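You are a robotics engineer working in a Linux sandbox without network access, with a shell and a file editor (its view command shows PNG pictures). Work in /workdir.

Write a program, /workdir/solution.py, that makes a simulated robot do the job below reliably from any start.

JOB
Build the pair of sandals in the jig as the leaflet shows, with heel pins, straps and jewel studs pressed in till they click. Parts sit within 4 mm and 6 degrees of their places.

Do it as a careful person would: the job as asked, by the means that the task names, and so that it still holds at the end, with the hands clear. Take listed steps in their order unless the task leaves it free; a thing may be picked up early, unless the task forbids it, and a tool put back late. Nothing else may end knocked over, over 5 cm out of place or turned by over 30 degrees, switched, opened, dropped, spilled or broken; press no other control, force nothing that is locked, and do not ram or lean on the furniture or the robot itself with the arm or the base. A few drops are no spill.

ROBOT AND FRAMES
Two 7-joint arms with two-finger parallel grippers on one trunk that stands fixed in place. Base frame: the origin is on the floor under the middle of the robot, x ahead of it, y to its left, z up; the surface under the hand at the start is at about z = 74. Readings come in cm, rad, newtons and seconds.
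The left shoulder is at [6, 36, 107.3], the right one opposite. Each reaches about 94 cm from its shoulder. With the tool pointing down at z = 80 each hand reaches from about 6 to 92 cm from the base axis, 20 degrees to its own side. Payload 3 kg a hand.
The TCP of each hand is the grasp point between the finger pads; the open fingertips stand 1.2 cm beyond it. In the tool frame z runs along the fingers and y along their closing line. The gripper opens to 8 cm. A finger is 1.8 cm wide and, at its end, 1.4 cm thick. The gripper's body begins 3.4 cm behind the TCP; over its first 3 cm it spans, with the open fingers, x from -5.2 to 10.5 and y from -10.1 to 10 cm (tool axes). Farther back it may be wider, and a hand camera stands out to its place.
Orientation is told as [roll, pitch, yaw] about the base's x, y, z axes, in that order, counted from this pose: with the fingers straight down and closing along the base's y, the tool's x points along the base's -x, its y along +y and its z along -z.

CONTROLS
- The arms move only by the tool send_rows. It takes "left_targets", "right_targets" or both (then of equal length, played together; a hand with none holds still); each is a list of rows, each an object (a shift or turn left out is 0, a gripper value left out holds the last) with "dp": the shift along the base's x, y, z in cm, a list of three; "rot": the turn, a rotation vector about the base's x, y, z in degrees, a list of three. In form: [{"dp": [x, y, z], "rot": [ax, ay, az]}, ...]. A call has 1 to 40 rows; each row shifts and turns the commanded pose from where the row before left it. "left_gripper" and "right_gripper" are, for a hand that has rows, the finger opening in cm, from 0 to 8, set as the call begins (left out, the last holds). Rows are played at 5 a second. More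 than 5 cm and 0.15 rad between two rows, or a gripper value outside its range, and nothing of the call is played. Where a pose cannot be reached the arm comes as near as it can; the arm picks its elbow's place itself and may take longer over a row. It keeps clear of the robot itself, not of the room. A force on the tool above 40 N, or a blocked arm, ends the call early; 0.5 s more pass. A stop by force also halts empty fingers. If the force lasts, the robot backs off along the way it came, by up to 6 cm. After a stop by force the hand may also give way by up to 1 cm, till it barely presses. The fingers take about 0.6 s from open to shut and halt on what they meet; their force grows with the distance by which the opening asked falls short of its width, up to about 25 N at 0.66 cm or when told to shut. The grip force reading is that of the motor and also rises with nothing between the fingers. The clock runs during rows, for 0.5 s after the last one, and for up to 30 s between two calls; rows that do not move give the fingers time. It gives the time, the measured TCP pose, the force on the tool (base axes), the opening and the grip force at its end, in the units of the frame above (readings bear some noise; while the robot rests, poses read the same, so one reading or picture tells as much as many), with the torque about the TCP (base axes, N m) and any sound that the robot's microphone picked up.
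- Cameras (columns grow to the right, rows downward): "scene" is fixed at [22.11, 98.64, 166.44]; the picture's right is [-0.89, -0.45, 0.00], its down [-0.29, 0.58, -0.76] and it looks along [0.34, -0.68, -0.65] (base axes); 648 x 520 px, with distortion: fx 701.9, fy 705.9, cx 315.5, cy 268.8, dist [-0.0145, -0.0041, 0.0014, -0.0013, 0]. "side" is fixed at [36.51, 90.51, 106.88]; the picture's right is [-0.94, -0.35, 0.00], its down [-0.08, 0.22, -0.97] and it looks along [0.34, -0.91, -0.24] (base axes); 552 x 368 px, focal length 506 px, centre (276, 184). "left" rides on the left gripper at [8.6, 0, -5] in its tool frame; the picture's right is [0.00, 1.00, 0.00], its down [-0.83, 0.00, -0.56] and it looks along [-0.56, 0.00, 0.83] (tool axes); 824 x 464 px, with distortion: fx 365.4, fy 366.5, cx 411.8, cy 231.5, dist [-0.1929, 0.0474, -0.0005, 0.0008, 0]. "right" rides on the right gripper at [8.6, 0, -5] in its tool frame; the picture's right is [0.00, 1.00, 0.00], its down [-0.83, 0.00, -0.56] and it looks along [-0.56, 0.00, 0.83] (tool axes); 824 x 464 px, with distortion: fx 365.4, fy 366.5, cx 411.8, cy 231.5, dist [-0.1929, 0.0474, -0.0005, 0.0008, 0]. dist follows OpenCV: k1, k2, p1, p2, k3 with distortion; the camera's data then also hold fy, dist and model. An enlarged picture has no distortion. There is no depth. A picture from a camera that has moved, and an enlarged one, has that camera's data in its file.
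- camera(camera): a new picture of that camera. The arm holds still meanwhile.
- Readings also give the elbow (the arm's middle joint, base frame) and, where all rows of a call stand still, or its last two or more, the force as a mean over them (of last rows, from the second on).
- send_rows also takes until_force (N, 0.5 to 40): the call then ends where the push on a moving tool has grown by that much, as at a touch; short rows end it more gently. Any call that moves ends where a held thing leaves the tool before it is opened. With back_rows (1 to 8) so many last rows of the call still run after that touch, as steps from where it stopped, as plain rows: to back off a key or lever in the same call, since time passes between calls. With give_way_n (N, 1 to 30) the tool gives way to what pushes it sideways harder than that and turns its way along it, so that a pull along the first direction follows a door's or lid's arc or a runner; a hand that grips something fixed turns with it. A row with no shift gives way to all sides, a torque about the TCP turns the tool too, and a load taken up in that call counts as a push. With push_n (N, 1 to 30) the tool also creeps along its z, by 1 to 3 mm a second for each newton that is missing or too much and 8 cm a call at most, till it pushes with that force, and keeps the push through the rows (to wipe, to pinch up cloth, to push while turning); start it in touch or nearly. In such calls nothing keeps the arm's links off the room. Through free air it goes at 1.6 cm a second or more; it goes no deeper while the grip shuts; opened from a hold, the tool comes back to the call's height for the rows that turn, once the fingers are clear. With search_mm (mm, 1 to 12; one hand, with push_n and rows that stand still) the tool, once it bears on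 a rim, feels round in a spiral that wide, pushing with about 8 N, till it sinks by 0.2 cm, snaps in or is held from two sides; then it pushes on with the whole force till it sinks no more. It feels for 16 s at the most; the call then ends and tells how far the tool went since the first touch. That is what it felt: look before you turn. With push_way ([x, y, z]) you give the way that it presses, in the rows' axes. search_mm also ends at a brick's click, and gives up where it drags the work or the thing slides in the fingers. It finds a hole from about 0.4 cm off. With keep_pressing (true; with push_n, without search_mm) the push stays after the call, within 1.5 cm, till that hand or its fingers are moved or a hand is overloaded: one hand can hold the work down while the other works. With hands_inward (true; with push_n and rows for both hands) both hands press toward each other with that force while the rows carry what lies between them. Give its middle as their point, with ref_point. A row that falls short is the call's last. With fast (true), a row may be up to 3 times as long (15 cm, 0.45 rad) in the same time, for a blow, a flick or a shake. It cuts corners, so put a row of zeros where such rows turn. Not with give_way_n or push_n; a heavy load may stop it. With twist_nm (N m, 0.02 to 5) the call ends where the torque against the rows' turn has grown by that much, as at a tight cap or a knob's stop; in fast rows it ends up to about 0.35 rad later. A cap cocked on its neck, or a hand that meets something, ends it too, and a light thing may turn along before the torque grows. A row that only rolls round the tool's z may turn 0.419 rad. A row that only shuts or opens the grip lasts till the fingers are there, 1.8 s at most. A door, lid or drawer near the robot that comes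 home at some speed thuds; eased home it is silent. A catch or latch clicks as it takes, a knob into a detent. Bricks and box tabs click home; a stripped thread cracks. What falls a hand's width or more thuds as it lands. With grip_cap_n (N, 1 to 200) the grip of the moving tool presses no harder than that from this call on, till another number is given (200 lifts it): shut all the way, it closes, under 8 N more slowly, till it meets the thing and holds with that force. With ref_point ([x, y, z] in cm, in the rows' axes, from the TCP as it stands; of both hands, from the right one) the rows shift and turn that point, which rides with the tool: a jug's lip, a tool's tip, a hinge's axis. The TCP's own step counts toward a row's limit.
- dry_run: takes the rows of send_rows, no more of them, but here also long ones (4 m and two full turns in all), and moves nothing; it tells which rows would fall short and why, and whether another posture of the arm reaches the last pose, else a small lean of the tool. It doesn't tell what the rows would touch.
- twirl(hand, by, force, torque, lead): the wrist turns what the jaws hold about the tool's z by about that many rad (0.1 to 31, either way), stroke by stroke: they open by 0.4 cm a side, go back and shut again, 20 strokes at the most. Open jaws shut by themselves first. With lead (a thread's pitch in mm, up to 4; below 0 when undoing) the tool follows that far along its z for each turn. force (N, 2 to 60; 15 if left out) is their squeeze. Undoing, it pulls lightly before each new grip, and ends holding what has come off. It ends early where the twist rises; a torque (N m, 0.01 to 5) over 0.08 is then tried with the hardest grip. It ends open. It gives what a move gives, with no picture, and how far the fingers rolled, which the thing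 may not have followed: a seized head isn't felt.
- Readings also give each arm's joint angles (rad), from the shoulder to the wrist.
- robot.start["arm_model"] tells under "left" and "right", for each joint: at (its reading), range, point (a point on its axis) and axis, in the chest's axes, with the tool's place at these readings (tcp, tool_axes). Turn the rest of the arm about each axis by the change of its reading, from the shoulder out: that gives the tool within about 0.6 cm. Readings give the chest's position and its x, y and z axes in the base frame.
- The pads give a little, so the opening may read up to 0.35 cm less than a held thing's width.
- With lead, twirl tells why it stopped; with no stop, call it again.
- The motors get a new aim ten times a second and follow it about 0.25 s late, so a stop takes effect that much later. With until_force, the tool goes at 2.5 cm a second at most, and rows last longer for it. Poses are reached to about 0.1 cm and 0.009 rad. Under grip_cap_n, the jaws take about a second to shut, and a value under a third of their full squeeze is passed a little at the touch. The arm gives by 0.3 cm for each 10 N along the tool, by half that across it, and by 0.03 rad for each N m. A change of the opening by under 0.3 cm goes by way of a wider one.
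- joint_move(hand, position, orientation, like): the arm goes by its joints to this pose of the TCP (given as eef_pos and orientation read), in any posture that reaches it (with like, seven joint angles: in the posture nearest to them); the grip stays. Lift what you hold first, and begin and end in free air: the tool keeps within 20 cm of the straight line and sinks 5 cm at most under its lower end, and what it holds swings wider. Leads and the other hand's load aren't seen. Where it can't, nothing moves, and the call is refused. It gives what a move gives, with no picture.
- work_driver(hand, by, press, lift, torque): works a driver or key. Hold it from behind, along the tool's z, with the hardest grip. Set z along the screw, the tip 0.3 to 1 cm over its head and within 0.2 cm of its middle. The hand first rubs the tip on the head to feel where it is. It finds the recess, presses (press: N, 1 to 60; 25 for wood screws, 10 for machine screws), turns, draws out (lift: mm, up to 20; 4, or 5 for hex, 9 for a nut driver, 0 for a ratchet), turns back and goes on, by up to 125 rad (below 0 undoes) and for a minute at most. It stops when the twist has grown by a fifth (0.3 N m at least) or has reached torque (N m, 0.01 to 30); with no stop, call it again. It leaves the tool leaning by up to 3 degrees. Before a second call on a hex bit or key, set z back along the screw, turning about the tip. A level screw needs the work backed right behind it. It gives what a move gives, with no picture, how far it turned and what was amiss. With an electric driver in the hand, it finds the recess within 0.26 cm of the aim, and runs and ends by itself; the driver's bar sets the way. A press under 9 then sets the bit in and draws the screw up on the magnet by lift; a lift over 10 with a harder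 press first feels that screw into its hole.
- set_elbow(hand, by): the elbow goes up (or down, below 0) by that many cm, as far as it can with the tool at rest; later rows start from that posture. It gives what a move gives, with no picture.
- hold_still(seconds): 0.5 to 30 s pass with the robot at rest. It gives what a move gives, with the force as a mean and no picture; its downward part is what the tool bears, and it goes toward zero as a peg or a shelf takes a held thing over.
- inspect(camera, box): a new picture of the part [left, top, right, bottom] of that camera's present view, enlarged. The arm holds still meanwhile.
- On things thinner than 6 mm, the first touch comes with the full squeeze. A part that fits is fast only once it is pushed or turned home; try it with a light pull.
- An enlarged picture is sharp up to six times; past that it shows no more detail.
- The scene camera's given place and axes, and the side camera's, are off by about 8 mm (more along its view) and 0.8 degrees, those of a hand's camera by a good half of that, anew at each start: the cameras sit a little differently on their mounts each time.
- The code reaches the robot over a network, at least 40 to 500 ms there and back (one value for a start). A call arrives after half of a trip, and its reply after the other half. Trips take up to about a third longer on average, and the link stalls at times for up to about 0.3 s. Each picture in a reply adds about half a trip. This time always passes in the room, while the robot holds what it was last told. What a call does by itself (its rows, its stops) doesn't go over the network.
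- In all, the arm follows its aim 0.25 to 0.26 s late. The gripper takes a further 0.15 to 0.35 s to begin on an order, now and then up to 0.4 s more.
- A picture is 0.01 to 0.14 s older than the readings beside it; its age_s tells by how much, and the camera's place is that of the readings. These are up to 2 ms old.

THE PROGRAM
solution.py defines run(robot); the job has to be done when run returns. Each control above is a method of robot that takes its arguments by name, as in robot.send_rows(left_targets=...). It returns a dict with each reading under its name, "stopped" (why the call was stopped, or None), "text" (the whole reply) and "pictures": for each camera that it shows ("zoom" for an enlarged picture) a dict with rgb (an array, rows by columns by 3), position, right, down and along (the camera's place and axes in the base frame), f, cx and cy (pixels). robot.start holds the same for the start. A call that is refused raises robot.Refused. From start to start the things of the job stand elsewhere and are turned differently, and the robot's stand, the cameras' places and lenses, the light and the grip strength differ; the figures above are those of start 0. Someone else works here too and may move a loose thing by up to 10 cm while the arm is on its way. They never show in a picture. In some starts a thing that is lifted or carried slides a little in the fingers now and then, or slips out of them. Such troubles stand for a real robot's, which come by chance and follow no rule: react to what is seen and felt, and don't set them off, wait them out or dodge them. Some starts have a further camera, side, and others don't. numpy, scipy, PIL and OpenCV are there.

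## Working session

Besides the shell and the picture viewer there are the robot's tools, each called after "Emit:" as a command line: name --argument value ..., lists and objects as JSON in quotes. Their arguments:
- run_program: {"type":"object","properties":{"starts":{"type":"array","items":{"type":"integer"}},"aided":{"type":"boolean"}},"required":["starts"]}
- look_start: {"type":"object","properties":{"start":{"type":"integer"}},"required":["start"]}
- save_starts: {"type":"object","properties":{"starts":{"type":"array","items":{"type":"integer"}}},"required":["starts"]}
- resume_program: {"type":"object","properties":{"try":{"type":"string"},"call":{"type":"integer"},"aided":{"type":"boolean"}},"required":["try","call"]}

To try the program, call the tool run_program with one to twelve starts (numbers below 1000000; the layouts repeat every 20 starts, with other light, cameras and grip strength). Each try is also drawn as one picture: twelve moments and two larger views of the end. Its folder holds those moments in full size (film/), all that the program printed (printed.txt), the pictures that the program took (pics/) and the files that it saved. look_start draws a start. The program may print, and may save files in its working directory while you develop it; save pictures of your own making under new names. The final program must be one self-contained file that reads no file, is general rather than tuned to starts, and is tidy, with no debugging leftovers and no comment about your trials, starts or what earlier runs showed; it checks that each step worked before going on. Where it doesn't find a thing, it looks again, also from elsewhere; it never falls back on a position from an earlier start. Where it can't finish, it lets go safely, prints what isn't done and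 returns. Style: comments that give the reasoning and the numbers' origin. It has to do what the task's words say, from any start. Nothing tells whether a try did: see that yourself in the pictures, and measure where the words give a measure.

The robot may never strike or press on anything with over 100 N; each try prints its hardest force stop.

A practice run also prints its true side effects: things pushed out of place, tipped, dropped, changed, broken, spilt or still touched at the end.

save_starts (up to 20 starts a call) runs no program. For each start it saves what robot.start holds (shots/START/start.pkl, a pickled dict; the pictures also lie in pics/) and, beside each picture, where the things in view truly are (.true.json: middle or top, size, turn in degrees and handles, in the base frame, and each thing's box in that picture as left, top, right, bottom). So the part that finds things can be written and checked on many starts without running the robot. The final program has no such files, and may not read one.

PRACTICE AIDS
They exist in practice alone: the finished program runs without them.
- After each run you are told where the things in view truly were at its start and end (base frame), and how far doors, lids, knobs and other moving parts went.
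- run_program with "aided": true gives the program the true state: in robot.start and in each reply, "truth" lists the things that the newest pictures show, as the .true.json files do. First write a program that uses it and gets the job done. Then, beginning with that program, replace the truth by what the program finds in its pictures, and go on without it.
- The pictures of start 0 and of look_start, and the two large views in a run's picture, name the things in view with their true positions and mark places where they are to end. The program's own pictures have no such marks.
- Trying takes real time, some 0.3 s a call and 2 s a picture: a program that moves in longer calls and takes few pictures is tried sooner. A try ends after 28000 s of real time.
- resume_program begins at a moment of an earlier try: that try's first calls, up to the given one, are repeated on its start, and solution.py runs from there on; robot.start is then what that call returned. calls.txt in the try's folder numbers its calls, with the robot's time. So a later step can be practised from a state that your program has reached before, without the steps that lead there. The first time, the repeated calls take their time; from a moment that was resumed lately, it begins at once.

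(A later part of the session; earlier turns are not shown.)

```bash
cd /workdir && cat src/d_search.py
```

```text
# ---------------------------------------------------------------- finding loose parts

HUES = ("black", "beige", "grey", "brown", "blue", "gold", "edge")
SURE = 0.6      # the least score at which a part counts as seen; wrong readings score about 0.2 to 0.5


class Ground:
    """Height of the highest thing at each spot of the table, in cells of 0.1 cm."""

    CELL, CORNER, SIZE = 0.1, np.array([-36.0, -72.0]), (920, 1440)

    def __init__(self, solids):
        self.heights, self.widened = np.zeros(self.SIZE, np.float32), {}
        layers = []
        for solid in solids:
            count = 1 if np.allclose(solid[0, :, :2], solid[-1, :, :2], atol=0.3) else 30
            rings = np.linspace(solid[0], solid[-1], count + 1)
            layers += [(upper[0, 2], lower) for lower, upper in zip(rings, rings[1:])]
        for height, outline in sorted(layers, key=lambda layer: layer[0]):
            cv2.fillConvexPoly(self.heights, self.cells(outline)[:, ::-1].astype(np.int32), float(height))

    def bearing(self, parts):
        """This ground with parts lying on it."""
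        other = copy.copy(self)
        other.heights, other.widened = self.heights.copy(), {}
        for part in parts:
            cloud = apply(part.at, part.shape.cloud)
            np.maximum.at(other.heights, tuple(self.cells(cloud).T), np.float32(cloud[:, 2]))
        return other

    def cells(self, points):
        return np.clip(((points[..., :2] - self.CORNER) / self.CELL + 0.5).astype(int), 0, np.array(self.SIZE) - 1)

    def at(self, points, within):
        """The greatest height within so many cm of each point, or the least if within is negative."""
        size = 2 * round(abs(within) / self.CELL) + 1
        if (within > 0, size) not in self.widened:
            disc = cv2.getStructuringElement(cv2.MORPH_ELLIPSE if size < 16 else cv2.MORPH_RECT, (size, size))
            self.widened[within > 0, size] = (cv2.dilate if within > 0 else cv2.erode)(self.heights, disc)
        cells = self.cells(points)
        return self.widened[within > 0, size][cells[..., 0], cells[..., 1]]


def spins(shape, degrees=15):
    """The turns about its own axis after which a part is the same."""
    return [pose(rotation=turn(Z, spin)) for spin in np.arange(0, 360, max(360 / shape.symmetry, degrees))]


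def stances(shape):
    """The ways in which a part can rest, as rotations from upright; upright itself comes first.

    It rests on a face of its hull if tipping it 7 degrees in any way lifts its middle.
    """
    corners = shape.hull - shape.middle
    downs = [-Z]
    for down in sorted(ConvexHull(corners).equations[:, :3], key=lambda d: (corners @ d).max()):
        tipped = unit(down + 0.12 * ring(circle(0, 0, 1, 8), 0) @ align(Z, down).T)
        if (corners @ tipped.T).max(axis=0).min() > (corners @ down).max():
            if shape.symmetry == ROUND:
                down = np.array([np.hypot(*down[:2]), 0, down[2]])
            twins = [down, down * [-1, -1, 1]][:shape.symmetry]
            if min(angle(twin, downs).min() for twin in twins) > (12 if shape.radius > 5 else 30):
                downs.append(down)
    return [align(down, -Z) for down in downs]


class Template:
    """What the colour volume should hold round a part in one stance, measured from its anchor.

    Mostly the faces that look upward count: the steep ones of a shiny part mirror the bench. A fringe
    beside the part has to lack its colour, so that it doesn't match inside something larger. Polished
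    steel may take on any colour, so there the upper edges count as much, and one of them is the anchor.
    """

    def __init__(self, shape, stance, count):
        skin = shape.skin @ stance.T
        hues = np.array([HUES.index(c) for c in shape.colours])[shape.skin_solid]
        up = (shape.skin_normal @ stance.T)[:, 2]
        weight = np.cumsum(np.maximum(up + 0.25, 0) ** 2)
        inner = np.searchsorted(weight, (np.arange(count) + 0.5) / count * weight[-1])
        around = (skin[inner][:, None] + ring(circle(0, 0, 0.9, 6), 0)).reshape(-1, 3)
        outer = np.nonzero(cKDTree(skin[:, :2]).query(around[:, :2])[0] > 0.55)[0]
        outer = outer[np.linspace(0, len(outer) - 1, count // 2).astype(int)]
        points, self.hues = np.r_[skin[inner], around[outer]], np.r_[hues[inner], hues[inner[outer // 6]]]
        self.weights = np.float32([1 / count] * count + [-1 / count] * len(outer))
        self.hue = np.bincount(hues[inner]).argmax()
        if shape.polished:
            upper = shape.edge[shape.sharp & (np.maximum(shape.normal1 @ stance[2], shape.normal2 @ stance[2]) > 0.5)]
            upper = upper[np.linspace(0, len(upper) - 1, count).astype(int)] @ stance.T
            self.hue = HUES.index("edge")
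            points, self.hues = np.r_[points, upper], np.r_[self.hues, [self.hue] * count]
            self.hues[count:count + len(outer)] = self.hue
            self.weights = np.r_[self.weights * np.repeat([0.3, 1], [count, len(outer)]), [0.7 / count] * count]
        own = points[(self.hues == self.hue) & (self.weights > 0)]
        anchor = own[np.linalg.norm(own - own.mean(axis=0), axis=1).argmin()]
        self.points, self.height, self.part = points - anchor, anchor[2] - skin[:, 2].min(), pose(-anchor, stance)


STANCES = {name: stances(shape) for name, shape in SHAPES.items()}
PROPPED = {"shank": [turn(Y, degrees) for degrees in (-32, 14, 28, 180, 142)]}      # it often leans on a rack
TEMPLATES = {name: [(Template(shape, s, 36), Template(shape, s, 140)) for s in STANCES[name] + PROPPED.get(name, [])]
             for name, shape in SHAPES.items()}


class Volume:
    """For each colour and each spot over the table: 1 if all views show that colour there, -1 if all
    show bare bench. Another part's colour counts as 0, for that part may only stand in front, and so
    does whatever the bench or a known part accounts for."""

    CELL, SPARE = 0.35, 12      # spare layers below and above keep a template's points inside

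    def __init__(self, views, low, high, bench, known):
        self.low = np.array([low[0], low[1], -self.SPARE * self.CELL])
        rows, columns = np.ceil((np.array(high) - low) / self.CELL).astype(int)
        heights = np.arange(0, 8.5, self.CELL)
        total = np.zeros((2, len(heights), rows, columns, 4), np.float32)
        for view in views:
            votes, tops = self.votes(view, bench, known)
            halves = [np.ascontiguousarray(half) for half in np.split(votes, 2, axis=2)]
            lens = np.array([[view.f, 0, view.cx], [0, view.f, view.cy], [0, 0, 3]]) / 3 @ view.pose[:3, :3].T
            for layer, height in enumerate(heights):
                plane = lens @ np.c_[Y * self.CELL, X * self.CELL, np.r_[low, height] - view.pose[:3, 3]]
                for sums, half in zip(total, halves):
                    sums[layer] += cv2.warpPerspective(cv2.copyTo(half, np.uint8(tops < height + 0.5)), plane,
                                                       (columns, rows), flags=cv2.WARP_INVERSE_MAP | cv2.INTER_LINEAR)
        total = np.concatenate(np.moveaxis(total, -1, 1))
        self.values = np.zeros((len(HUES), len(heights) + 2 * self.SPARE, rows, columns), np.float32)
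        self.values[:, :self.SPARE - 1] = -1
        self.values[:, self.SPARE:-self.SPARE] = total[:-1] / np.maximum(total[-1], 1.5 * 255)
        # Edges are thin, so they get a halo by which a rough guess can find them.
        self.values[-1] = (self.values[-1] + ndimage.maximum_filter(self.values[-1], (5, 3, 3))) / 2
        self.strides = np.array([columns, 1, rows * columns])

    def votes(self, view, bench, known):
        """For every third pixel the colours' chances and its worth, and the height of the fixed thing there."""
        scale = 0.8 * view.f / view.pose[2, 3]
        margin = int(0.5 * scale) + 3
        if view.votes is None:
            depths, clutter = view.depths(bench.triangles), view.depths(mesh(bench.clutter))
            rays = view.rays(np.moveaxis(np.indices(depths.shape)[::-1], 0, -1) * 3)
            tops = view.pose[2, 3] + rays[..., 2] / (rays @ view.pose[:3, 2]) * depths
            # A far view is coarse, and the leaflets' drawings have every colour of the kit.
            plain = ~ndimage.binary_dilation((clutter <= depths) & (clutter < 500), iterations=2)
            worth = np.clip(-30 * rays[..., 2] / view.pose[2, 3], 0, 1.2) * (rays[..., 2] < -0.2) * plain * view.valid[::3, ::3]
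            bare = np.float32(view.coat(("green", "jig", "wood")))
            steps = view.steps(scale, self.CELL) * 510 - 255
            steps[view.cover(list(BENCH.corners[np.unique(BENCH.ends[BENCH.sharp], axis=0)]) + MARKINGS, margin) & (steps > -40)] = -40
            coats = [view.coat((hue,)) - bare for hue in HUES[:-1]] + [steps, np.full_like(bare, 255)]
            view.votes = np.float32(np.stack([cv2.blur(c, (3, 3))[::3, ::3] * worth for c in coats], axis=-1)), tops
        votes = view.votes[0].copy()
        for part in known:
            cover = view.cover([apply(part.at, part.shape.hull)], margin)[::3, ::3]
            for hue in map(HUES.index, part.shape.paint + ("edge",)):
                votes[cover, hue] = np.minimum(votes[cover, hue], -0.15 * votes[cover, -1])
        return votes, view.votes[1]

    def cells(self, offsets):
        return np.rint(offsets / self.CELL).astype(np.int32) @ self.strides

    def match(self, template, cells):
        return self.values.take(cells + template.hues * self.values[0].size, mode="clip") @ template.weights

    def seeds(self, hue, spacing):
        """The spot that has a colour most clearly, out of each small block that has it at all."""
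        layer, row, column = np.nonzero(self.values[hue] > 0.25)
        spots = (np.c_[row, column, layer] * self.CELL + self.low)[np.argsort(-self.values[hue, layer, row, column])]
        return spots[np.unique(np.floor(spots / spacing) @ [1, 1e3, 1e6], return_index=True)[1]]

    def guesses(self, name, ground, most):
        """Likely poses of a part: every turn of every stance at every spot of its colour, then refined."""
        shape, rough = SHAPES[name], []
        for number, (coarse, fine) in enumerate(TEMPLATES[name]):
            spots = self.seeds(coarse.hue, 1.05 if shape.radius > 8 else 0.7)
            lowest, give = spots[:, 2] - coarse.height, 0.5 + 0.2 * shape.radius
            spots = spots[(lowest > -give) & (lowest < ground.at(spots, min(shape.radius, 6)) + give) & (ground.at(spots, 0) < 11)]
            span = 360 / shape.symmetry if abs(coarse.part[2, 2]) > 0.99 else 360
            turns = Rotation.from_rotvec(np.outer(np.arange(0, span, min(30, 60 / shape.radius)), Z), degrees=True).as_matrix()
            cells = self.cells(spots - self.low)[:, None]
            scores = np.array([self.match(coarse, cells + self.cells(coarse.points @ t.T)) for t in turns])
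            best = [np.unravel_index(flat, scores.shape) for flat in np.argsort(-scores.ravel())[:300]]
            rough += [(scores[t, s], pose(spots[s], turns[t]) @ fine.part, number) for t, s in best if scores[t, s] > 0.1]
        refined = [(*self.refine(shape, TEMPLATES[name][number][1], at), number)
                   for _, at, number in varied(shape, rough, 1.2, 3 * most)]
        return [at for score, at, _ in varied(shape, refined, 0.6, most) if score > 0.2]

    def refine(self, shape, template, at):
        """Climbs to the best match nearby: tries small moves at random and follows the best tenth."""
        at, random = at @ inverse(template.part), np.random.default_rng(0)
        for size in (1, 1, 0.8, 0.6, 0.45, 0.3):
            steps = random.normal(size=(90, 6)) * size * np.r_[0.3, 0.3, 0.3, [min(0.2, 0.9 / shape.radius)] * 3]
            turns = Rotation.from_rotvec(steps[:, 3:]).as_matrix() @ at[:3, :3]
            points = template.points @ turns.transpose(0, 2, 1) + (at[:3, 3] + steps[:, :3])[:, None]
            scores = self.match(template, self.cells(points - self.low))
            best = np.argsort(-scores)[:8]
            at = twisted(at, steps[best].mean(axis=0), at[:3, 3])
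        return scores[best].mean(), at @ template.part


def apart(shape, a, b):
    """How far a part's ends lie apart in two poses (b may be many); turns that look alike don't count."""
    ends = np.c_[shape.centre + np.r_[np.eye(3), -np.eye(3)] * shape.radius * 0.7, np.ones(6)].T
    ends = ends[:, 2::3] if shape.symmetry == ROUND else ends
    twins = [ends, ends * [[-1], [-1], [1], [1]]][:shape.symmetry]
    return np.min([np.linalg.norm(a @ ends - b @ twin, axis=-2).mean(axis=-1) for twin in twins], axis=0)


def varied(shape, guesses, distance, most):
    """The best of these (score, pose, stance) that lie apart from one another.

    Some places and stances match more easily than others, so each counts less once it has had a turn.
    """
    if not guesses:
        return []
    scores, poses, numbers = (np.array(column) for column in zip(*guesses))
    middles, kept = (poses @ np.r_[shape.centre, 1])[:, :2], []
    while len(kept) < most and np.isfinite(scores.max()):
        best = scores.argmax()
        kept.append(guesses[best])
        near, alike = np.linalg.norm(middles - middles[best], axis=1) < 1 + shape.radius / 2, numbers == numbers[best]
        scores = np.where(apart(shape, poses[best], poses) > distance, scores - near * (0.05 + 0.06 * alike), -np.inf)
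    return kept


def settled(name, at, ground):
    """The pose in which a part would rest on level ground, if it is within 25 degrees of one."""
    shape, down = SHAPES[name], -at[2, :3]
    downs = np.array([-stance[2] @ spin[:3, :3].T for stance in STANCES[name] for spin in spins(shape, 5)])
    nearest = downs[angle(downs, down).argmin()]
    if angle(nearest, down) > 25:
        return None
    middle = apply(at, shape.centre)
    at = pose(middle, align(at[:3, :3] @ nearest, -Z)) @ shifted(at, -middle)
    points = apply(at, shape.points)
    return shifted(at, -Z * np.clip((points[:, 2] - ground.at(points, 0)).min(), -0.6, 0.6))


def painted(shape, at, views, blockers):
    """The share of a part's visible, upward faces that the views show in the part's own colours."""
    shown = weight = 0.0
    some = np.s_[::max(1, len(shape.skin) // 150)]
    normals = shape.skin_normal[some] @ at[:3, :3].T
    points = apply(at, shape.skin[some]) + 0.03 * normals
    for view in views:
        facing = dots(normals, unit(view.pose[:3, 3] - points))
        index = np.nonzero((facing > 0.2) & view.shows(points))[0]
        if len(index):
            index = index[~view.hides(points[index], np.concatenate([apply(at, shape.triangles), *blockers]))]
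            worth = facing[index] * np.maximum(normals[index, 2] + 0.25, 0.1) ** 2
            shown += worth @ view.look_up(view.coat(shape.paint), view.project(points[index])) / 255
            weight += worth.sum()
    return shown / max(weight, 1e-6)


def best_views(shape, at, views, blockers, most):
    """The views that show most of a part, and largest."""
    points = apply(at, shape.skin[::max(1, len(shape.skin) // 24)]) + 0.15 * Z
    worth = []
    for view in views:
        shown = points[view.shows(points)]
        clear = (~view.hides(shown, np.concatenate(blockers))).sum() / len(points) if len(shown) else 0
        worth.append(clear ** 2 * min(view.f / np.linalg.norm(points[0] - view.pose[:3, 3]), 40) * (clear > 0.3))
    return [views[i] for i in np.argsort(worth)[::-1][:most] if worth[i] > 0]


class Part:
    """One part of the kit where it was last seen, with the share of its outline that was found there."""

    def __init__(self, name, at, score=0, views=()):
        self.name, self.shape, self.at, self.score, self.views = name, SHAPES[name], at, score, list(views)
        self.seat = None        # where it belongs, once that has been settled
        self.fitted = False

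    def points(self):
        return apply(self.at, self.shape.points)

    def triangles(self):
        return apply(self.at, self.shape.triangles)

    def centre(self):
        return apply(self.at, self.shape.centre)

    def overlaps(self, other):
        """Whether one of the two takes up room of the other, as two readings of one thing do."""
        if np.linalg.norm(self.centre() - other.centre()) > self.shape.radius + other.shape.radius:
            return False
        a, b = self.points(), other.points()
        return max((cKDTree(a).query(b)[0] < 0.3).mean(), (cKDTree(b).query(a)[0] < 0.3).mean()) > 0.17


def look_alikes(part):
    """Other readings of the same blob: the part turned end for end or over, and its sister part."""
    sisters = {"left": "right", "right": "left", "tall": "low", "low": "tall"}
    first, *rest = part.name.split()
    names = {part.name, " ".join([sisters.get(first, first)] + rest)}
    slope = turn(Y, np.degrees(np.arctan(-np.polyfit(*part.shape.skin[:, ::2].T, 1)[0])) * (part.shape.radius > 5))
    half_turns = [np.eye(3)] + [turn(axis, 180) for axis in slope.T][:1 if part.shape.symmetry > 1 else 3]
    slides = (0, -1.2, 1.2) if part.shape.polished else (0,)        # its long, straight edges fit at any of these
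    return [(name, part.at @ pose(part.shape.middle + slide * slope[:, 0], half) @ pose(-SHAPES[name].middle))
            for name in sorted(names) for half in half_turns for slide in slides]


class Bench:
    """What is known of the work place, in the bench's frame."""

    def __init__(self):
        self.parts = []
        self.put_up(leaflet(-25, 25))

    def put_up(self, stand):
        self.clutter = CLUTTER + [stand]
        self.triangles, self.bare = mesh(JIG + WOOD + self.clutter), Ground(JIG + STEEL + WOOD + self.clutter)
        self.solid = Ground(JIG + BOARDS + RESTS + self.clutter)        # less the holders, whose holes a part may stand in

    def find_leaflet(self, views):
        """The leaflet behind the jig isn't fixed to the racks; till it is found it is taken to be wider."""
        shape = Shape([leaflet(-21, 21)], colours=["grey"], step=0.5)
        known = slack((0.7, 0.7, 0.01), (0.01, 0.01, 2))
        at, score, _ = max((fit(shape, pose((0, y, 0)), views, (0.8, 0.5, 0.3, 0.2, 0.12), known, [mesh(WOOD)])
                            for y in np.arange(-4.8, 5, 1.2)), key=lambda found: found[1])
        if score > 0.45:
            self.put_up(apply(at, leaflet(-21.4, 21.4)))
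        return at, score

    def others(self, *parts):
        return [p for p in self.parts if p not in parts]

    def blockers(self, parts, near):
        """Triangles of the fixed things, and of those parts that are close enough to hide this point."""
        return [self.triangles] + [p.triangles() for p in parts if np.linalg.norm(p.centre() - near) < p.shape.radius + 12]

    def judge(self, name, at, views, others, ground, tilt=15):
        """Fits a guess to the pictures. It scores less if it has the wrong colour, floats or sinks in."""
        shape = SHAPES[name]
        blockers = self.blockers(others, apply(at, shape.centre))
        views = best_views(shape, at, views, blockers, 4)
        if len(views) < 2:
            return Part(name, at, 0, views)
        at, edges, visible = fit(shape, at, views, (0.8, 0.5, 0.3, 0.2, 0.12), slack(0.6, (tilt, tilt, 15)), blockers)
        points = apply(at, shape.points)
        floats, sinks = (points[:, 2] - ground.at(points, 0.3)).min(), (self.solid.at(points, -0.5) - points[:, 2]).max()
        rests = np.interp(max(floats, sinks), [0.25, 1], [1, 0.5])
        colour = np.interp(painted(shape, at, views, blockers), [0.2, 0.55], [0.9 if shape.polished else 0.5, 1])
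        return Part(name, at, edges * rests * colour * np.interp(visible, [0.2, 0.6], [0.6, 1]), views)

    def best_reading(self, find, names, views, others, ground):
        """Tries the other readings of a find; one that rests on level ground is the likelier."""
        readings = [(find.score, find)]
        for name, at in look_alikes(find):
            if name in names:
                level = settled(name, at, ground)
                tries = [(0.04, level, 0.3)] * (level is not None) + [(0, at, 15)] * bool(level is None or SHAPES[name].radius > 4)
                for bonus, start, tilt in tries:
                    part = self.judge(name, start, views, others, ground, tilt)
                    readings.append((part.score + bonus, part))
        return max(readings, key=lambda reading: reading[0])[1]

    def search(self, views, low, high, wanted, known):
        """Finds the wanted kinds of parts between two corners, the clearest first.

        What is found is taken out of the colour volume, so that fainter things stand out in the next pass.
        Returns the parts found, and the doubtful finds for what is still missing.
        """
        wanted, found, explained = list(wanted), [], None
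        for needed, most in ((0.76, 2), (0.68, 5), (SURE, 12)):
            if explained != len(found):
                explained, volume = len(found), Volume(views, low, high, self, known + found)
                ground = self.bare.bearing(known + found)
            finds = [self.judge(name, at, views, known + found, ground) for name in sorted(set(wanted))
                     for at in volume.guesses(name, ground, most + wanted.count(name))]
            finds.sort(key=lambda p: -p.score)
            for find in finds:
                if find.name in wanted and find.score > needed - 0.22 and not any(map(find.overlaps, known + found)):
                    best = self.best_reading(find, wanted, views, known + found, ground)
                    if best.score > needed:
                        found.append(best)
                        wanted.remove(best.name)
            if not wanted:
                break
        return found, [p for p in finds if p.name in wanted and not any(map(p.overlaps, known + found))]
```

```bash
cd /workdir && cat src/e_arm.py src/f_plan.py src/g_job.py
```

```text
# ---------------------------------------------------------------- the hand's bulk

# Gripper body, the box on its back, the camera with its stalk, and the wrist.
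BODY = [box(-2.1, 2.1, -10.2, 10.2, -10, -3.4), box(-5.2, -2.1, -1.7, 1.7, -8, -4.4),
        box(6.8, 10.6, -1.5, 1.5, -7.5, -3.2), box(2.1, 8, -1.5, 1.5, -11, -7), lathe(0, 0, [(5, -21), (5, -10)], 8)]
# The same as a few balls (x, y, z, radius), to keep the two hands apart. The last holds the wrist's links.
BALLS = np.array([[0, 0, -1, 4], [0, 6, -5, 6], [0, -6, -5, 6], [8.6, 0, -6, 4], [0, 0, -13, 7], [0, 0, -22, 13]])


def skin_of(solids, spacing):
    shape = Shape(solids, step=spacing)
    points = np.vstack([shape.hull, shape.edge, scatter(shape.triangles, 0.8 * spacing)[0]])
    return points[np.unique(np.floor(points / spacing * 1.5), axis=0, return_index=True)[1]]


PAD_POINTS, SHAFT_POINTS = skin_of(finger_solids(0)[:2], 0.3), skin_of(finger_solids(0)[2:3], 0.7)
BODY_POINTS = skin_of(BODY, 1.8)


def placed(poses, points):
    """These points, given in each of many poses' own frames, in the outer frame."""
    return points @ poses[:, :3, :3].transpose(0, 2, 1) + poses[:, None, :3, 3]


def headroom(ground, tools, openings, margin=0.0):
    """By how much each pose keeps the hand above the ground, with things taken as wider by a margin.

    The pads may come within 0.05 cm of what is under them; the coarser points of the rest need more room.
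    """
    half = np.reshape(openings, (-1, 1, 1)) / 2 * Y
    groups = [((points + half) * [1, side, 1], wider, above) for side in (1, -1)
              for points, wider, above in ((PAD_POINTS, 0.1, 0.05), (SHAFT_POINTS, 0.3, 0.25))]
    room = np.full(len(tools), np.inf)
    for points, wider, above in groups + [(BODY_POINTS, 1, 0.8)]:
        points = placed(tools, points)
        room = np.minimum(room, (points[..., 2] - ground.at(points, wider + margin)).min(axis=1) - above)
    return room


def hands_gap(tools, other):
    """The gap between a hand in each of these poses and the other hand."""
    distances = np.linalg.norm(placed(tools, BALLS[:, :3])[:, :, None] - apply(other, BALLS[:, :3]), axis=-1)
    return (distances - BALLS[:, 3:] - BALLS[:, 3]).min(axis=(1, 2))


def divided(start, path, shift, degrees):
    """The poses along a path, at most so many cm and degrees apart."""
    poses = []
    for a, b in zip([start] + path, path):
        count = max(np.linalg.norm(b[:3, 3] - a[:3, 3]) / shift, np.degrees(np.linalg.norm(turn_between(a, b))) / degrees)
        poses += [blend(a, b, (i + 1) / np.ceil(count)) for i in range(int(np.ceil(count))) if count > 1e-4]
    return poses


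def viewpoint(target, distance, heading, slant):
    """The tool's pose that has its camera look at a point, toward a heading and so far off the vertical.

    The point is kept 10 degrees above the picture's middle, well away from the fingers.
    """
    rotation = turn(Z, heading) @ turn(Y, 24 - slant) @ TOOL_DOWN
    sight = turn(Z, heading) @ turn(Y, -slant) @ -Z
    return pose(target - distance * sight - rotation @ CAMERA[:3, 3], rotation)


# ---------------------------------------------------------------- the arms

class Trouble(Exception):
    """A step didn't go as it should."""


class Link:
    """The robot and its latest readings."""

    def __init__(self, robot):
        self.robot, self.readings = robot, robot.start

    def play(self, rows, rest=1, **options):
        """Plays each hand's rows together, then some still ones, as the arms follow 0.25 s late."""
        count = max(len(own) for own in rows.values()) + rest
        for first in range(0, count, 40):
            padded = {hand + "_targets": (own + [{}] * (count - len(own)))[first:first + 40] for hand, own in rows.items()}
            self.readings = self.robot.send_rows(**padded, **options)
            if self.readings["stopped"]:
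                break
        return self.readings["stopped"]


class Arm:
    """One arm with its hand and camera. Poses are told in the bench's frame."""

    def __init__(self, link, hand, base):
        start = link.robot.start
        self.link, self.hand, self.base, self.mount = link, hand, base, np.eye(4)
        self.lens = {key: start["pictures"][hand][key] for key in ("f", "fy", "cx", "cy", "dist")}
        self.size = np.array(start["pictures"][hand]["rgb"].shape[1::-1])
        self.offsets, self.pictured = [], None
        self.note(View(start["pictures"][hand]))
        self.load = None        # the part that it holds, and that part's pose in the tool's frame
        model, chest = start["arm_model"][hand], pose(start["chest position"], np.transpose(start["chest axes"]))
        self.home, self.limits = np.array(model["at"]), np.array(model["range"]).T
        self.limits[0, 3] = max(self.limits[0, 3], 0.5)       # the elbow is straight at about 0.47 rad
        self.pivots, self.axes = apply(chest, model["point"]), unit(model["axis"]) @ chest[:3, :3].T
        self.end = chest @ pose(model["tcp"], np.transpose(model["tool_axes"]))

    def read(self, name):
        return np.array(self.link.readings[f"{self.hand}_{name}"])

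    def reading(self):
        return pose(self.read("eef_pos"), Rotation.from_euler("xyz", self.read("orientation")).as_matrix() @ TOOL_DOWN)

    def note(self, view):
        """The pictures' poses, on which all measuring rests, differ a little from the arm's own readings."""
        self.pictured = self.reading()
        self.offsets.append(twist_between(self.pictured, view.told @ inverse(CAMERA), self.pictured[:3, 3]))

    def tool(self):
        """The tool's pose. The readings bear some noise; a picture taken since the last move has none."""
        reading = self.reading()
        offset = self.offsets[-1] if np.allclose(reading, self.pictured) else np.median(self.offsets[-15:], axis=0)
        return inverse(self.base) @ twisted(reading, offset, reading[:3, 3])

    def fingers(self):
        return apply(self.tool(), mesh(finger_solids(self.read("opening"))))

    def triangles(self):
        return np.concatenate([self.fingers(), apply(self.tool(), mesh(BODY))])

    def look(self, points=None, margin=1.0):
        """A picture, enlarged round these points if there are any."""
        if points is None:
            view = View(self.link.robot.camera(camera=self.hand)["pictures"][self.hand], self.hand, self.mount)
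        else:
            view = View(self.link.robot.inspect(camera=self.hand, box=self.frame(points, margin))["pictures"]["zoom"],
                        self.hand, self.mount)
        self.note(view)
        view.pose = inverse(self.base) @ view.pose
        view.screens = view.local(self.fingers())
        return view

    def frame(self, points, margin):
        """The box in the camera's own picture that holds these points; it is no smaller than stays sharp."""
        local = apply(inverse(self.tool() @ CAMERA @ self.mount), points)
        flat = np.clip(local[:, :2] / np.maximum(local[:, 2:], 1), -1.2, 1.2)
        square, (k1, k2, *_) = (flat ** 2).sum(axis=1, keepdims=True), self.lens["dist"]
        pixels = flat * (1 + k1 * square + k2 * square ** 2) * self.lens["f"] + [self.lens["cx"], self.lens["cy"]]
        half = np.ptp(pixels, axis=0) / 2 + margin * self.lens["f"] / max(np.median(local[:, 2]), 5)
        half = self.size * np.clip((half / self.size).max(), 1 / 12, 1 / 2)
        middle = np.clip((pixels.min(axis=0) + pixels.max(axis=0)) / 2, half, self.size - half)
        return [int(value) for value in np.r_[middle - half, middle + half]]

    def forward(self, joints):
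        """For rows of joint angles: the tool's poses, and the joints' points and axes, in the base frame."""
        rotation, shift = np.tile(np.eye(3), (len(joints), 1, 1)), np.zeros((len(joints), 3))
        pivots, axes = [], []
        for pivot, axis, change in zip(self.pivots, self.axes, (joints - self.home).T):
            pivots.append(rotation @ pivot + shift)
            axes.append(rotation @ axis)
            rotation = rotation @ Rotation.from_rotvec(np.outer(change, axis)).as_matrix()
            shift = pivots[-1] - rotation @ pivot
        tools = np.tile(np.eye(4), (len(joints), 1, 1))
        tools[:, :3, :3], tools[:, :3, 3] = rotation @ self.end[:3, :3], rotation @ self.end[:3, 3] + shift
        return tools, np.stack(pivots, axis=1), np.stack(axes, axis=1)

    def solve(self, tools):
        """Joint angles for many poses (damped least squares from the start's posture), and each one's strain.

        The strain grows as a joint nears its limit, and is infinite where the pose is out of reach.
        """
        goals, (low, high) = self.base @ tools, self.limits
        joints = np.tile(self.home, (len(goals), 1))
        stiffness = np.array([1, 1, 0.5, 1, 0.7, 1, 3])     # the last joint is to do the turning about the tool
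        for step in range(16):
            reached, pivots, axes = self.forward(joints)
            errors = np.c_[(goals - reached)[:, :3, 3] / 30,
                           Rotation.from_matrix(goals[:, :3, :3] @ reached[:, :3, :3].transpose(0, 2, 1)).as_rotvec()]
            slopes = np.concatenate([np.cross(axes, reached[:, None, :3, 3] - pivots) / 30, axes], axis=2) * stiffness[:, None]
            normal = slopes.transpose(0, 2, 1) @ slopes + np.eye(6) * (0.1 if step < 5 else 0.002)
            change = (slopes @ np.linalg.solve(normal, errors[..., None]))[..., 0] * stiffness
            change[:, :6] *= np.minimum(1, 0.5 / np.maximum(np.abs(change[:, :6]).max(axis=1, keepdims=True), 1e-9))
            joints = joints + change
            joints[:, :6] = np.clip(joints[:, :6], low[:6], high[:6])
        middle = (low[6] + high[6]) / 2
        joints[:, 6] = (joints[:, 6] - middle + np.pi) % (2 * np.pi) + middle - np.pi
        spare = np.minimum(joints - low, high - joints)
        strain = 8 * (np.maximum(0.5 - spare, 0) ** 2).sum(axis=1) + 0.3 * joints[:, 4] ** 2
        return joints, np.where((np.abs(errors).max(axis=1) < 0.005) & (spare.min(axis=1) > 0.08), strain, np.inf)

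    def rows(self, poses):
        """Rows that lead from the present pose through these."""
        turned = self.base[:3, :3]
        return [{"dp": (turned @ (b - a)[:3, 3]).tolist(), "rot": np.degrees(turned @ turn_between(a, b)).tolist()}
                for a, b in zip([self.tool()] + poses, poses)]

    def can_follow(self, path):
        return "every row is in reach" in self.link.robot.dry_run(**{self.hand + "_targets": self.rows(path)})["text"]

    def follow(self, path, shift=4.5, opening=None, **options):
        """Moves along a path, so many cm a row; tells why it was stopped, if it was."""
        if opening is not None:
            options[self.hand + "_gripper"] = float(np.clip(opening, 0, 8))
        return self.link.play({self.hand: self.rows(divided(self.tool(), path, shift, 8))}, **options)

    def route(self, goal, ground, start=None):
        """The lowest clear way to a pose: up, across and down, and round the leaflet where need be.

        The hand turns as it would if the joints moved evenly, so that none of them runs into its limit.
        """
        here = self.tool() if start is None else start
        joints = self.solve(np.array([here, goal]))[0]
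        turns = [here] + [inverse(self.base) @ t for t in self.forward(np.linspace(*joints, 4)[1:3])[0]] + [goal]
        if np.abs(joints[1] - joints[0])[4:].max() < 1.5:
            turns = [here, goal]
        for height, limit in itertools.product((0, 8, 11, 14, 18, 22, 27), (99, 22)):
            lifted = [shifted(end, Z * max(height - end[2, 3], 0)) for end in (here, goal)]
            ends = [end[:3, 3] - X * max(end[0, 3] - limit, 0) for end in lifted]
            across = [pose(p, t[:3, :3]) for p, t in zip(np.linspace(*ends, len(turns)), turns)]
            poses = np.array([lifted[0]] + divided(lifted[0], across + lifted[1:], 1.5, 6))
            room = headroom(ground, poses, 8, 1.5).min()
            if self.load:
                points = placed(poses, apply(self.load[1], self.load[0].shape.points[::3]))
                room = min(room, (points[..., 2] - ground.at(points, 2.5)).min())
            if room > 1.5:
                return [lifted[0]] + across + [lifted[1], goal]
        return None


# ---------------------------------------------------------------- ways to hold a part

def on_arch(x, height, y=0):
    return np.array([x, y, arch_height(x) + height])


def plate_pinches(side, thickness, inset):
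    middle = thickness / 2
    return [(on_arch(1.7, middle), Y, 5.57 - 2 * inset, 0), (on_arch(0.2, middle), Y, 5.54 - 2 * inset, 0.5),
            (on_arch(6.2, middle, 0.52 * side), turn(Z, 4 * side) @ Y, 5.4 - 2 * inset, 1.5)] + [
        (on_arch(x, middle, y * side), Z, thickness, 2) for x, y in ((-2.1, 0), (13.8, 3.1), (13.8, -3.1))]


def strap_pinches(name):
    arch, band = ARCH[name], BAND[name]
    shoulders = [((0, side * (y - 0.1), z), X, band, 1.2) for y, z in (arch[1:4] + arch[2:] - [0, 0.15]) / 2 for side in (1, -1)]
    return [((0, 0, arch[1, 1]), Y, 2 * arch[1, 0], 0), ((0, 0, arch[-1, 1] - 0.13), X, band, 0.5),
            ((band / 2 - 0.5, 0, arch[-1, 1] - 0.13), Z, 0.25, 1.5)] + shoulders


# Pairs of faces or edges that lie opposite each other: the point between them, the closing line, the
# width, and a cost that is higher where the hold is less sure.
PINCHES = {
    "heel tip": [((0, 0, 0.35), Y, 3.6, 0.2), ((-0.3, 0, 0.35), X, 4.0, 0), ((0, 0, 1.25), X, 3.0, 0.6),
                 ((0, 1.15, 0.3), Z, 0.6, 2)],
    "heel": [((0, 0, 3.3), Y, 5.11, 0.2), ((-0.35, 0, 3.3), X, 4.72, 0), ((0, 0, 0.9), Y, 4.0, 2), ((0, 1.2, 1.7), Z, 3.4, 2)],
    "left sole": plate_pinches(1, 0.6, 0), "right sole": plate_pinches(-1, 0.6, 0),
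    "left footbed": plate_pinches(1, 0.5, 0.05), "right footbed": plate_pinches(-1, 0.5, 0.05),
    "shank": [(on_arch(x, 0.08), Y, 1.5, cost) for x, cost in ((1.8, 0), (0, 0.3), (4.9, 1), (7.2, 1.2))] + [
        (on_arch(x, 0.08, y), axis, 0.16, 1.2) for x, axis in ((0.4, Z), (4.9, turn(Y, 32) @ Z), (7.2, turn(Y, 32) @ Z))
        for y in (-0.2, 0.2)],
    "pin": [((0, 0, 0.16), Y, 3.38, 0), ((0, 0, -1.9), Y, 0.5, 0.8), ((0, 0, -3.2), Y, 0.5, 1.2), ((1.2, 0, 0.21), Z, 0.42, 1.2)],
    "tall strap": strap_pinches("tall strap"), "low strap": strap_pinches("low strap"),
    "stud": [((0, 0, 0.3), Y, 2.0, 0), ((0, 0, -0.35), Y, 0.44, 1.5), ((0, 0, 0.22), Z, 1.61, 2)],
}
# Where on the pad a pinch may lie (tool x, z), with its cost: the grooves cross at z = 0.38, the pad ends at 1.25.
PAD_SPOTS = ((0, 0.38, 0), (0, 0.75, 0.1), (0, 0.95, 0.25), (0, 1.1, 0.55), (0.5, 0.9, 0.7), (-0.5, 0.9, 0.7))
GAP = 0.45      # left between a pad and the part on the way in, a few times the error of the part's measured place


def inside(solids, points, margin):
    """Which points lie in one of these convex solids, or within a margin of it."""
    hit = np.zeros(points.shape[:-1], bool)
    for solid in solids:
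        corners = solid.reshape(-1, 3)
        near = ((points > corners.min(axis=0) - margin) & (points < corners.max(axis=0) + margin)).all(axis=-1)
        planes = ConvexHull(corners).equations
        hit[near] |= (points[near] @ planes[:, :3].T + planes[:, 3]).max(axis=1) < margin
    return hit


class Grips:
    """All the ways to hold one kind of part: each pinch from every side from which the hand gets at it."""

    def __init__(self, name):
        self.shape, found = SHAPES[name], []
        for point, axis, width, cost in PINCHES[name]:
            first = -Z if abs(axis[2]) < 0.5 else unit(np.cross(axis, Y))
            tools, costs = [], []
            for degrees, flip, (x, z, extra) in itertools.product(range(0, 360, 9), (1, -1)[:1 + (self.shape.symmetry == 1 or abs(
                    point[1]) + abs(axis[2]) > 0)], PAD_SPOTS):
                along = turn(axis, degrees) @ first
                rotation = np.c_[np.cross(flip * axis, along), flip * axis, along]
                tools.append(pose(point - rotation @ [x, 0, z], rotation))
                costs.append(cost + extra + 0.15 * (degrees % 90 > 0))
            points = placed(np.linalg.inv(tools), self.shape.points[::1 + len(self.shape.points) // 700])
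            blocked = inside(finger_solids(width + 0.2), points, 0) | inside(BODY, points, 0.25)
            for back in (0, 1, 2.5):
                blocked |= inside(finger_solids(min(width + 2 * GAP, 8)), points + back * Z, 0.15)
            found += [(tool, width, c) for tool, c, hit in zip(tools, costs, blocked.any(axis=1)) if not hit]
        self.tools, self.widths, self.costs = (np.array(column) for column in zip(*found))

    def holds(self, at, ground, arms, lifts=(0,), among=None, upright=1.0):
        """For each arm and grip, the cheapest way to have the hand on a part in this pose.

        The part may be held up to a lift above that pose. A leaning hand costs more, by the factor
        upright, and so does a tight spot. With no arms, reach is left out of account.
        """
        if self.shape.symmetry == ROUND:       # so that one of the spins has the closing line level
            at = at @ pose(rotation=turn(Z, np.degrees(np.arctan2(at[2, 1], at[2, 0])) * (abs(at[2, 2]) < 0.99)))
        among = np.arange(len(self.tools)) if among is None else among
        parts = np.array([at @ spin for spin in spins(self.shape, 30 if abs(at[2, 2]) > 0.95 else 15)])
        tools = (parts[:, None] @ self.tools[among]).reshape(-1, 4, 4)
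        lean, roll = angle(tools[:, :3, 2], -Z), np.abs(90 - angle(tools[:, :3, 1], Z))
        index = np.nonzero((lean < 66) & (roll < 40))[0]
        tools, lean, roll = tools[index], lean[index], roll[index]
        spin, grip = index // len(among), among[index % len(among)]
        widths = self.widths[grip]
        openings = np.minimum(widths + 2 * GAP, 8)
        room = headroom(ground, tools, openings)
        index = np.nonzero(room > -max(lifts))[0]
        room[index] = np.minimum(room[index], headroom(ground, tools[index], widths[index] + 0.3))
        lift = np.r_[lifts, np.inf][np.searchsorted(lifts, -room)]
        index = np.nonzero(np.isfinite(lift))[0]
        tools, spin, grip, lift, openings = tools[index], spin[index], grip[index], lift[index], openings[index]
        tools[:, 2, 3] += lift
        cost = upright * ((lean[index] / 45) ** 2 + (roll[index] / 25) ** 2) + (lift > lifts[0]) * 0.5 * lift / max(*lifts, 0.1)
        cost += np.where(headroom(ground, tools @ pose(-2 * Z), openings) > 0, 0, np.inf)
        cost += 0.6 * (headroom(ground, tools, openings, 0.3) < -0.02) + 0.3 * (headroom(ground, tools, openings, 1.2) < -0.02)
        result = {}
        for arm in arms or [None]:
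            joints, strain = arm.solve(tools) if arm and len(tools) else (np.zeros((len(tools), 7)), 0)
            total = cost + strain
            for i in np.argsort(-total):
                if np.isfinite(total[i]):
                    result[arm, grip[i]] = Hold(total[i], arm, self.tools[grip[i]], self.widths[grip[i]], tools[i], joints[i])
        return result


Hold = collections.namedtuple("Hold", "cost arm grip width tool joints")
grips_of = functools.lru_cache(None)(Grips)


# ---------------------------------------------------------------- where the parts belong

Step = collections.namedtuple("Step", "name support offset entry lifts")
# The leaflet's order. offset: the part's place on its support. entry: how far above it the two first
# touch. lifts: from how high it may be let go, already guided, where the fingers can't go all the way.
STEPS = [
    Step("heel tip", None, (0, 0, 0), 0.3, (0, 0.1, 0.18)),
    Step("heel", "heel tip", (0, 0, 0.6), 1.2, (0,)),
    Step("{} sole", "heel", (0, 0, 3.4), 1.03, (0, 0.2)),
    Step("shank", "{} sole", (0, 0, 0.4), 0.63, (0.2, 0.3, 0.4)),
    Step("{} footbed", "{} sole", (0, 0, 0.6), 0.45, (0, 0.1, 0.2)),
    Step("pin", "{} footbed", (0, 0, 0.5), 4.73, (0, 0.5, 1, 2, 2.8)),
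    Step("tall strap", "{} footbed", (SLOTS["tall strap"][0], 0, -3.5), 0.92, (0, 0.2)),
    Step("low strap", "{} footbed", (SLOTS["low strap"][0], 0, -3.5), 0.92, (0, 0.2)),
    Step("stud", "tall strap", (0, 0, 4.6), 0.58, (0, 0.1)),
]
SNAPS = ("pin", "tall strap", "low strap", "stud")


class Seat:
    """The place of one part in one sandal, and the part that has been put there."""

    def __init__(self, step, side, seats):
        self.name, self.side, self.step, self.part = step.name.format(side), side, step, None
        self.support = next((s for s in seats if s.side == side and s.name == str(step.support).format(side)), None)
        self.nominal = (self.support.nominal if self.support else pose((0, NEST * SIDE[side], JIG_TOP))) @ pose(step.offset)

    def pose(self):
        """Level and at its own height, but shifted and turned with its support as that really lies."""
        if not self.support:
            return self.nominal
        x, y, _ = apply(self.support.part.at, self.step.offset)
        heading = self.support.part.at[:, 0]
        if self.name.endswith("sole"):         # the toe goes between the jig's stops, 13 cm ahead
            heading = (13, self.nominal[1, 3] - y)
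        return pose((x, y, self.nominal[2, 3]), turn(Z, np.degrees(np.arctan2(heading[1], heading[0]))))


# ---------------------------------------------------------------- plans

Plan = collections.namedtuple("Plan", "cost pick put")
STRIP = [(x, y) for x in (-10, -13) for y in (14, 22, 6, 30, 38, -2, -10)]      # bare table before the left rack
SPARE = 3       # cm kept free round a part that is laid there, for the fingers that will fetch it


def best_plan(grips, picks, puts):
    plans = [Plan(grips.costs[grip] + pick.cost + puts[arm, grip].cost + 0.1 * abs(pick.joints[6] - puts[arm, grip].joints[6])
                  + 0.05 * abs(pick.joints[6] - arm.read("joint angles")[6]), pick, puts[arm, grip])
             for (arm, grip), pick in picks.items() if (arm, grip) in puts]
    return min(plans, key=lambda plan: plan.cost, default=None)


def lying(shape, stance, heading, x, y):
    """The pose of a part that rests on the table in a stance, with its middle over a spot."""
    rotation = turn(Z, heading) @ stance
    middle = rotation @ shape.centre
    return pose((x - middle[0], y - middle[1], -(shape.hull @ rotation[2]).min()), rotation)


def handy_stances(name, seated):
    """The stances from which a part can go straight to its seat, each with the cost of that."""
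    grips, result = grips_of(name), []
    best = {}
    for (_, grip), hold in seated.items():
        best[grip] = min(best.get(grip, np.inf), hold.cost)
    for stance in STANCES[name]:
        picks = grips.holds(lying(grips.shape, stance, 0, 0, 0), TABLE, [], among=np.array(list(best), int))
        result.append((min([grips.costs[g] + pick.cost + best[g] for (_, g), pick in picks.items()], default=np.inf), stance))
    # A sole or a shank that is propped on its toe as if it were in the jig would tip over backward.
    if grips.shape.radius > 5:
        result = result[1:]
    return [(cost, stance) for cost, stance in result if cost < min(r[0] for r in result) + 1.5]


def table_holds(name, stances, ground, arm, among):
    """For each of these grips, the cheapest way for an arm to lay the part on the bare table."""
    grips, result = grips_of(name), {}
    for (later, stance), heading in itertools.product(stances, range(0, 360, 30)):
        for x, y in STRIP:
            at = lying(grips.shape, stance, heading, x, y * SIDE[arm.hand])
            points = apply(at, grips.shape.points)
            if points[:, 0].min() > TABLE_EDGE + 2 and ground.at(points, SPARE).max() == 0:
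                extra = later + 0.002 * abs((heading + 180) % 360 - 180) + 0.02 * STRIP.index((x, y))
                for key, hold in grips.holds(at, ground, [arm], (0, 0.1, 0.25), among).items():
                    if key not in result or hold.cost + extra < result[key].cost:
                        result[key] = hold._replace(cost=hold.cost + extra)
                break
    return result


def cheapest(grips, holds, arm, most):
    """An arm's cheapest grips among these holds; grips that are much like a cheaper one are left out."""
    kept = []
    for grip in sorted((g for a, g in holds if a is arm), key=lambda g: grips.costs[g] + holds[arm, g].cost):
        if len(kept) < most and sum(np.abs(grips.tools[k] - grips.tools[grip]).max() < 0.45 and
                                    np.allclose(grips.tools[k, :3, :3], grips.tools[grip, :3, :3]) for k in kept) < 2:
            kept.append(grip)
    return np.array(kept, int)


TABLE, TABLE_EDGE = Ground([]), -20


# ---------------------------------------------------------------- the job

# Where the left camera looks for an overview (x, y, heading, slant); the right one mirrors it. Every spot
# that a hand can reach is seen from the front and from a side, with about 13 pixels to a cm.
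SURVEY = [(-3, 14, 0, 15), (-3, 38, 0, 15), (15, 38, 0, 18), (12, 14, 0, 18), (24, 14, 0, 25), (33, 31, 0, 33),
          (30, 27, -70, 30), (10, 4, -90, 30), (6, 32, -90, 24), (6, 36, 90, 24), (32, 33, 60, 30)]
AREA = (-20, -48), (47, 48)


class Job:
    def __init__(self, robot):
        pictures = robot.start["pictures"]
        base, _ = find_bench([View(pictures[name]) for name in ("left", "right", "scene")], 74)
        self.link, self.bench = Link(robot), Bench()
        self.arms = {hand: Arm(self.link, hand, base) for hand in HANDS}

    def survey(self, stops):
        """Both hands take pictures from these stops at once."""
        views = []
        for x, y, heading, slant in stops:
            rows = {}
            for hand, arm in self.arms.items():
                goal = viewpoint(np.array([x, y * SIDE[hand], 0]), 28.5, heading * SIDE[hand], slant)
                path = np.isfinite(arm.solve(goal[None])[1][0]) and arm.route(goal, self.bench.bare)
                if path:
                    rows[hand] = arm.rows(divided(arm.tool(), path, 4.5, 8))
            self.link.play(rows, rest=2, **{hand + "_gripper": 8 for hand in rows})
            views += [self.arms[hand].look() for hand in rows]
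        return views

    def calibrate(self, views):
        """Ties each arm's readings and camera to the bench; each arm has its own small errors."""
        for hand, arm in self.arms.items():
            own = [view for view in views if view.hand == hand]
            arm.base, arm.mount, score = calibrate(own, arm.base, arm.mount, (1.6, 1.2, 0.8, 0.5, 0.3, 0.2, 0.12))
            if score < 0.5:
                raise Trouble("the jig and the racks aren't where they seemed to be")
            for view in own:
                view.pose = inverse(arm.base) @ view.pose
```

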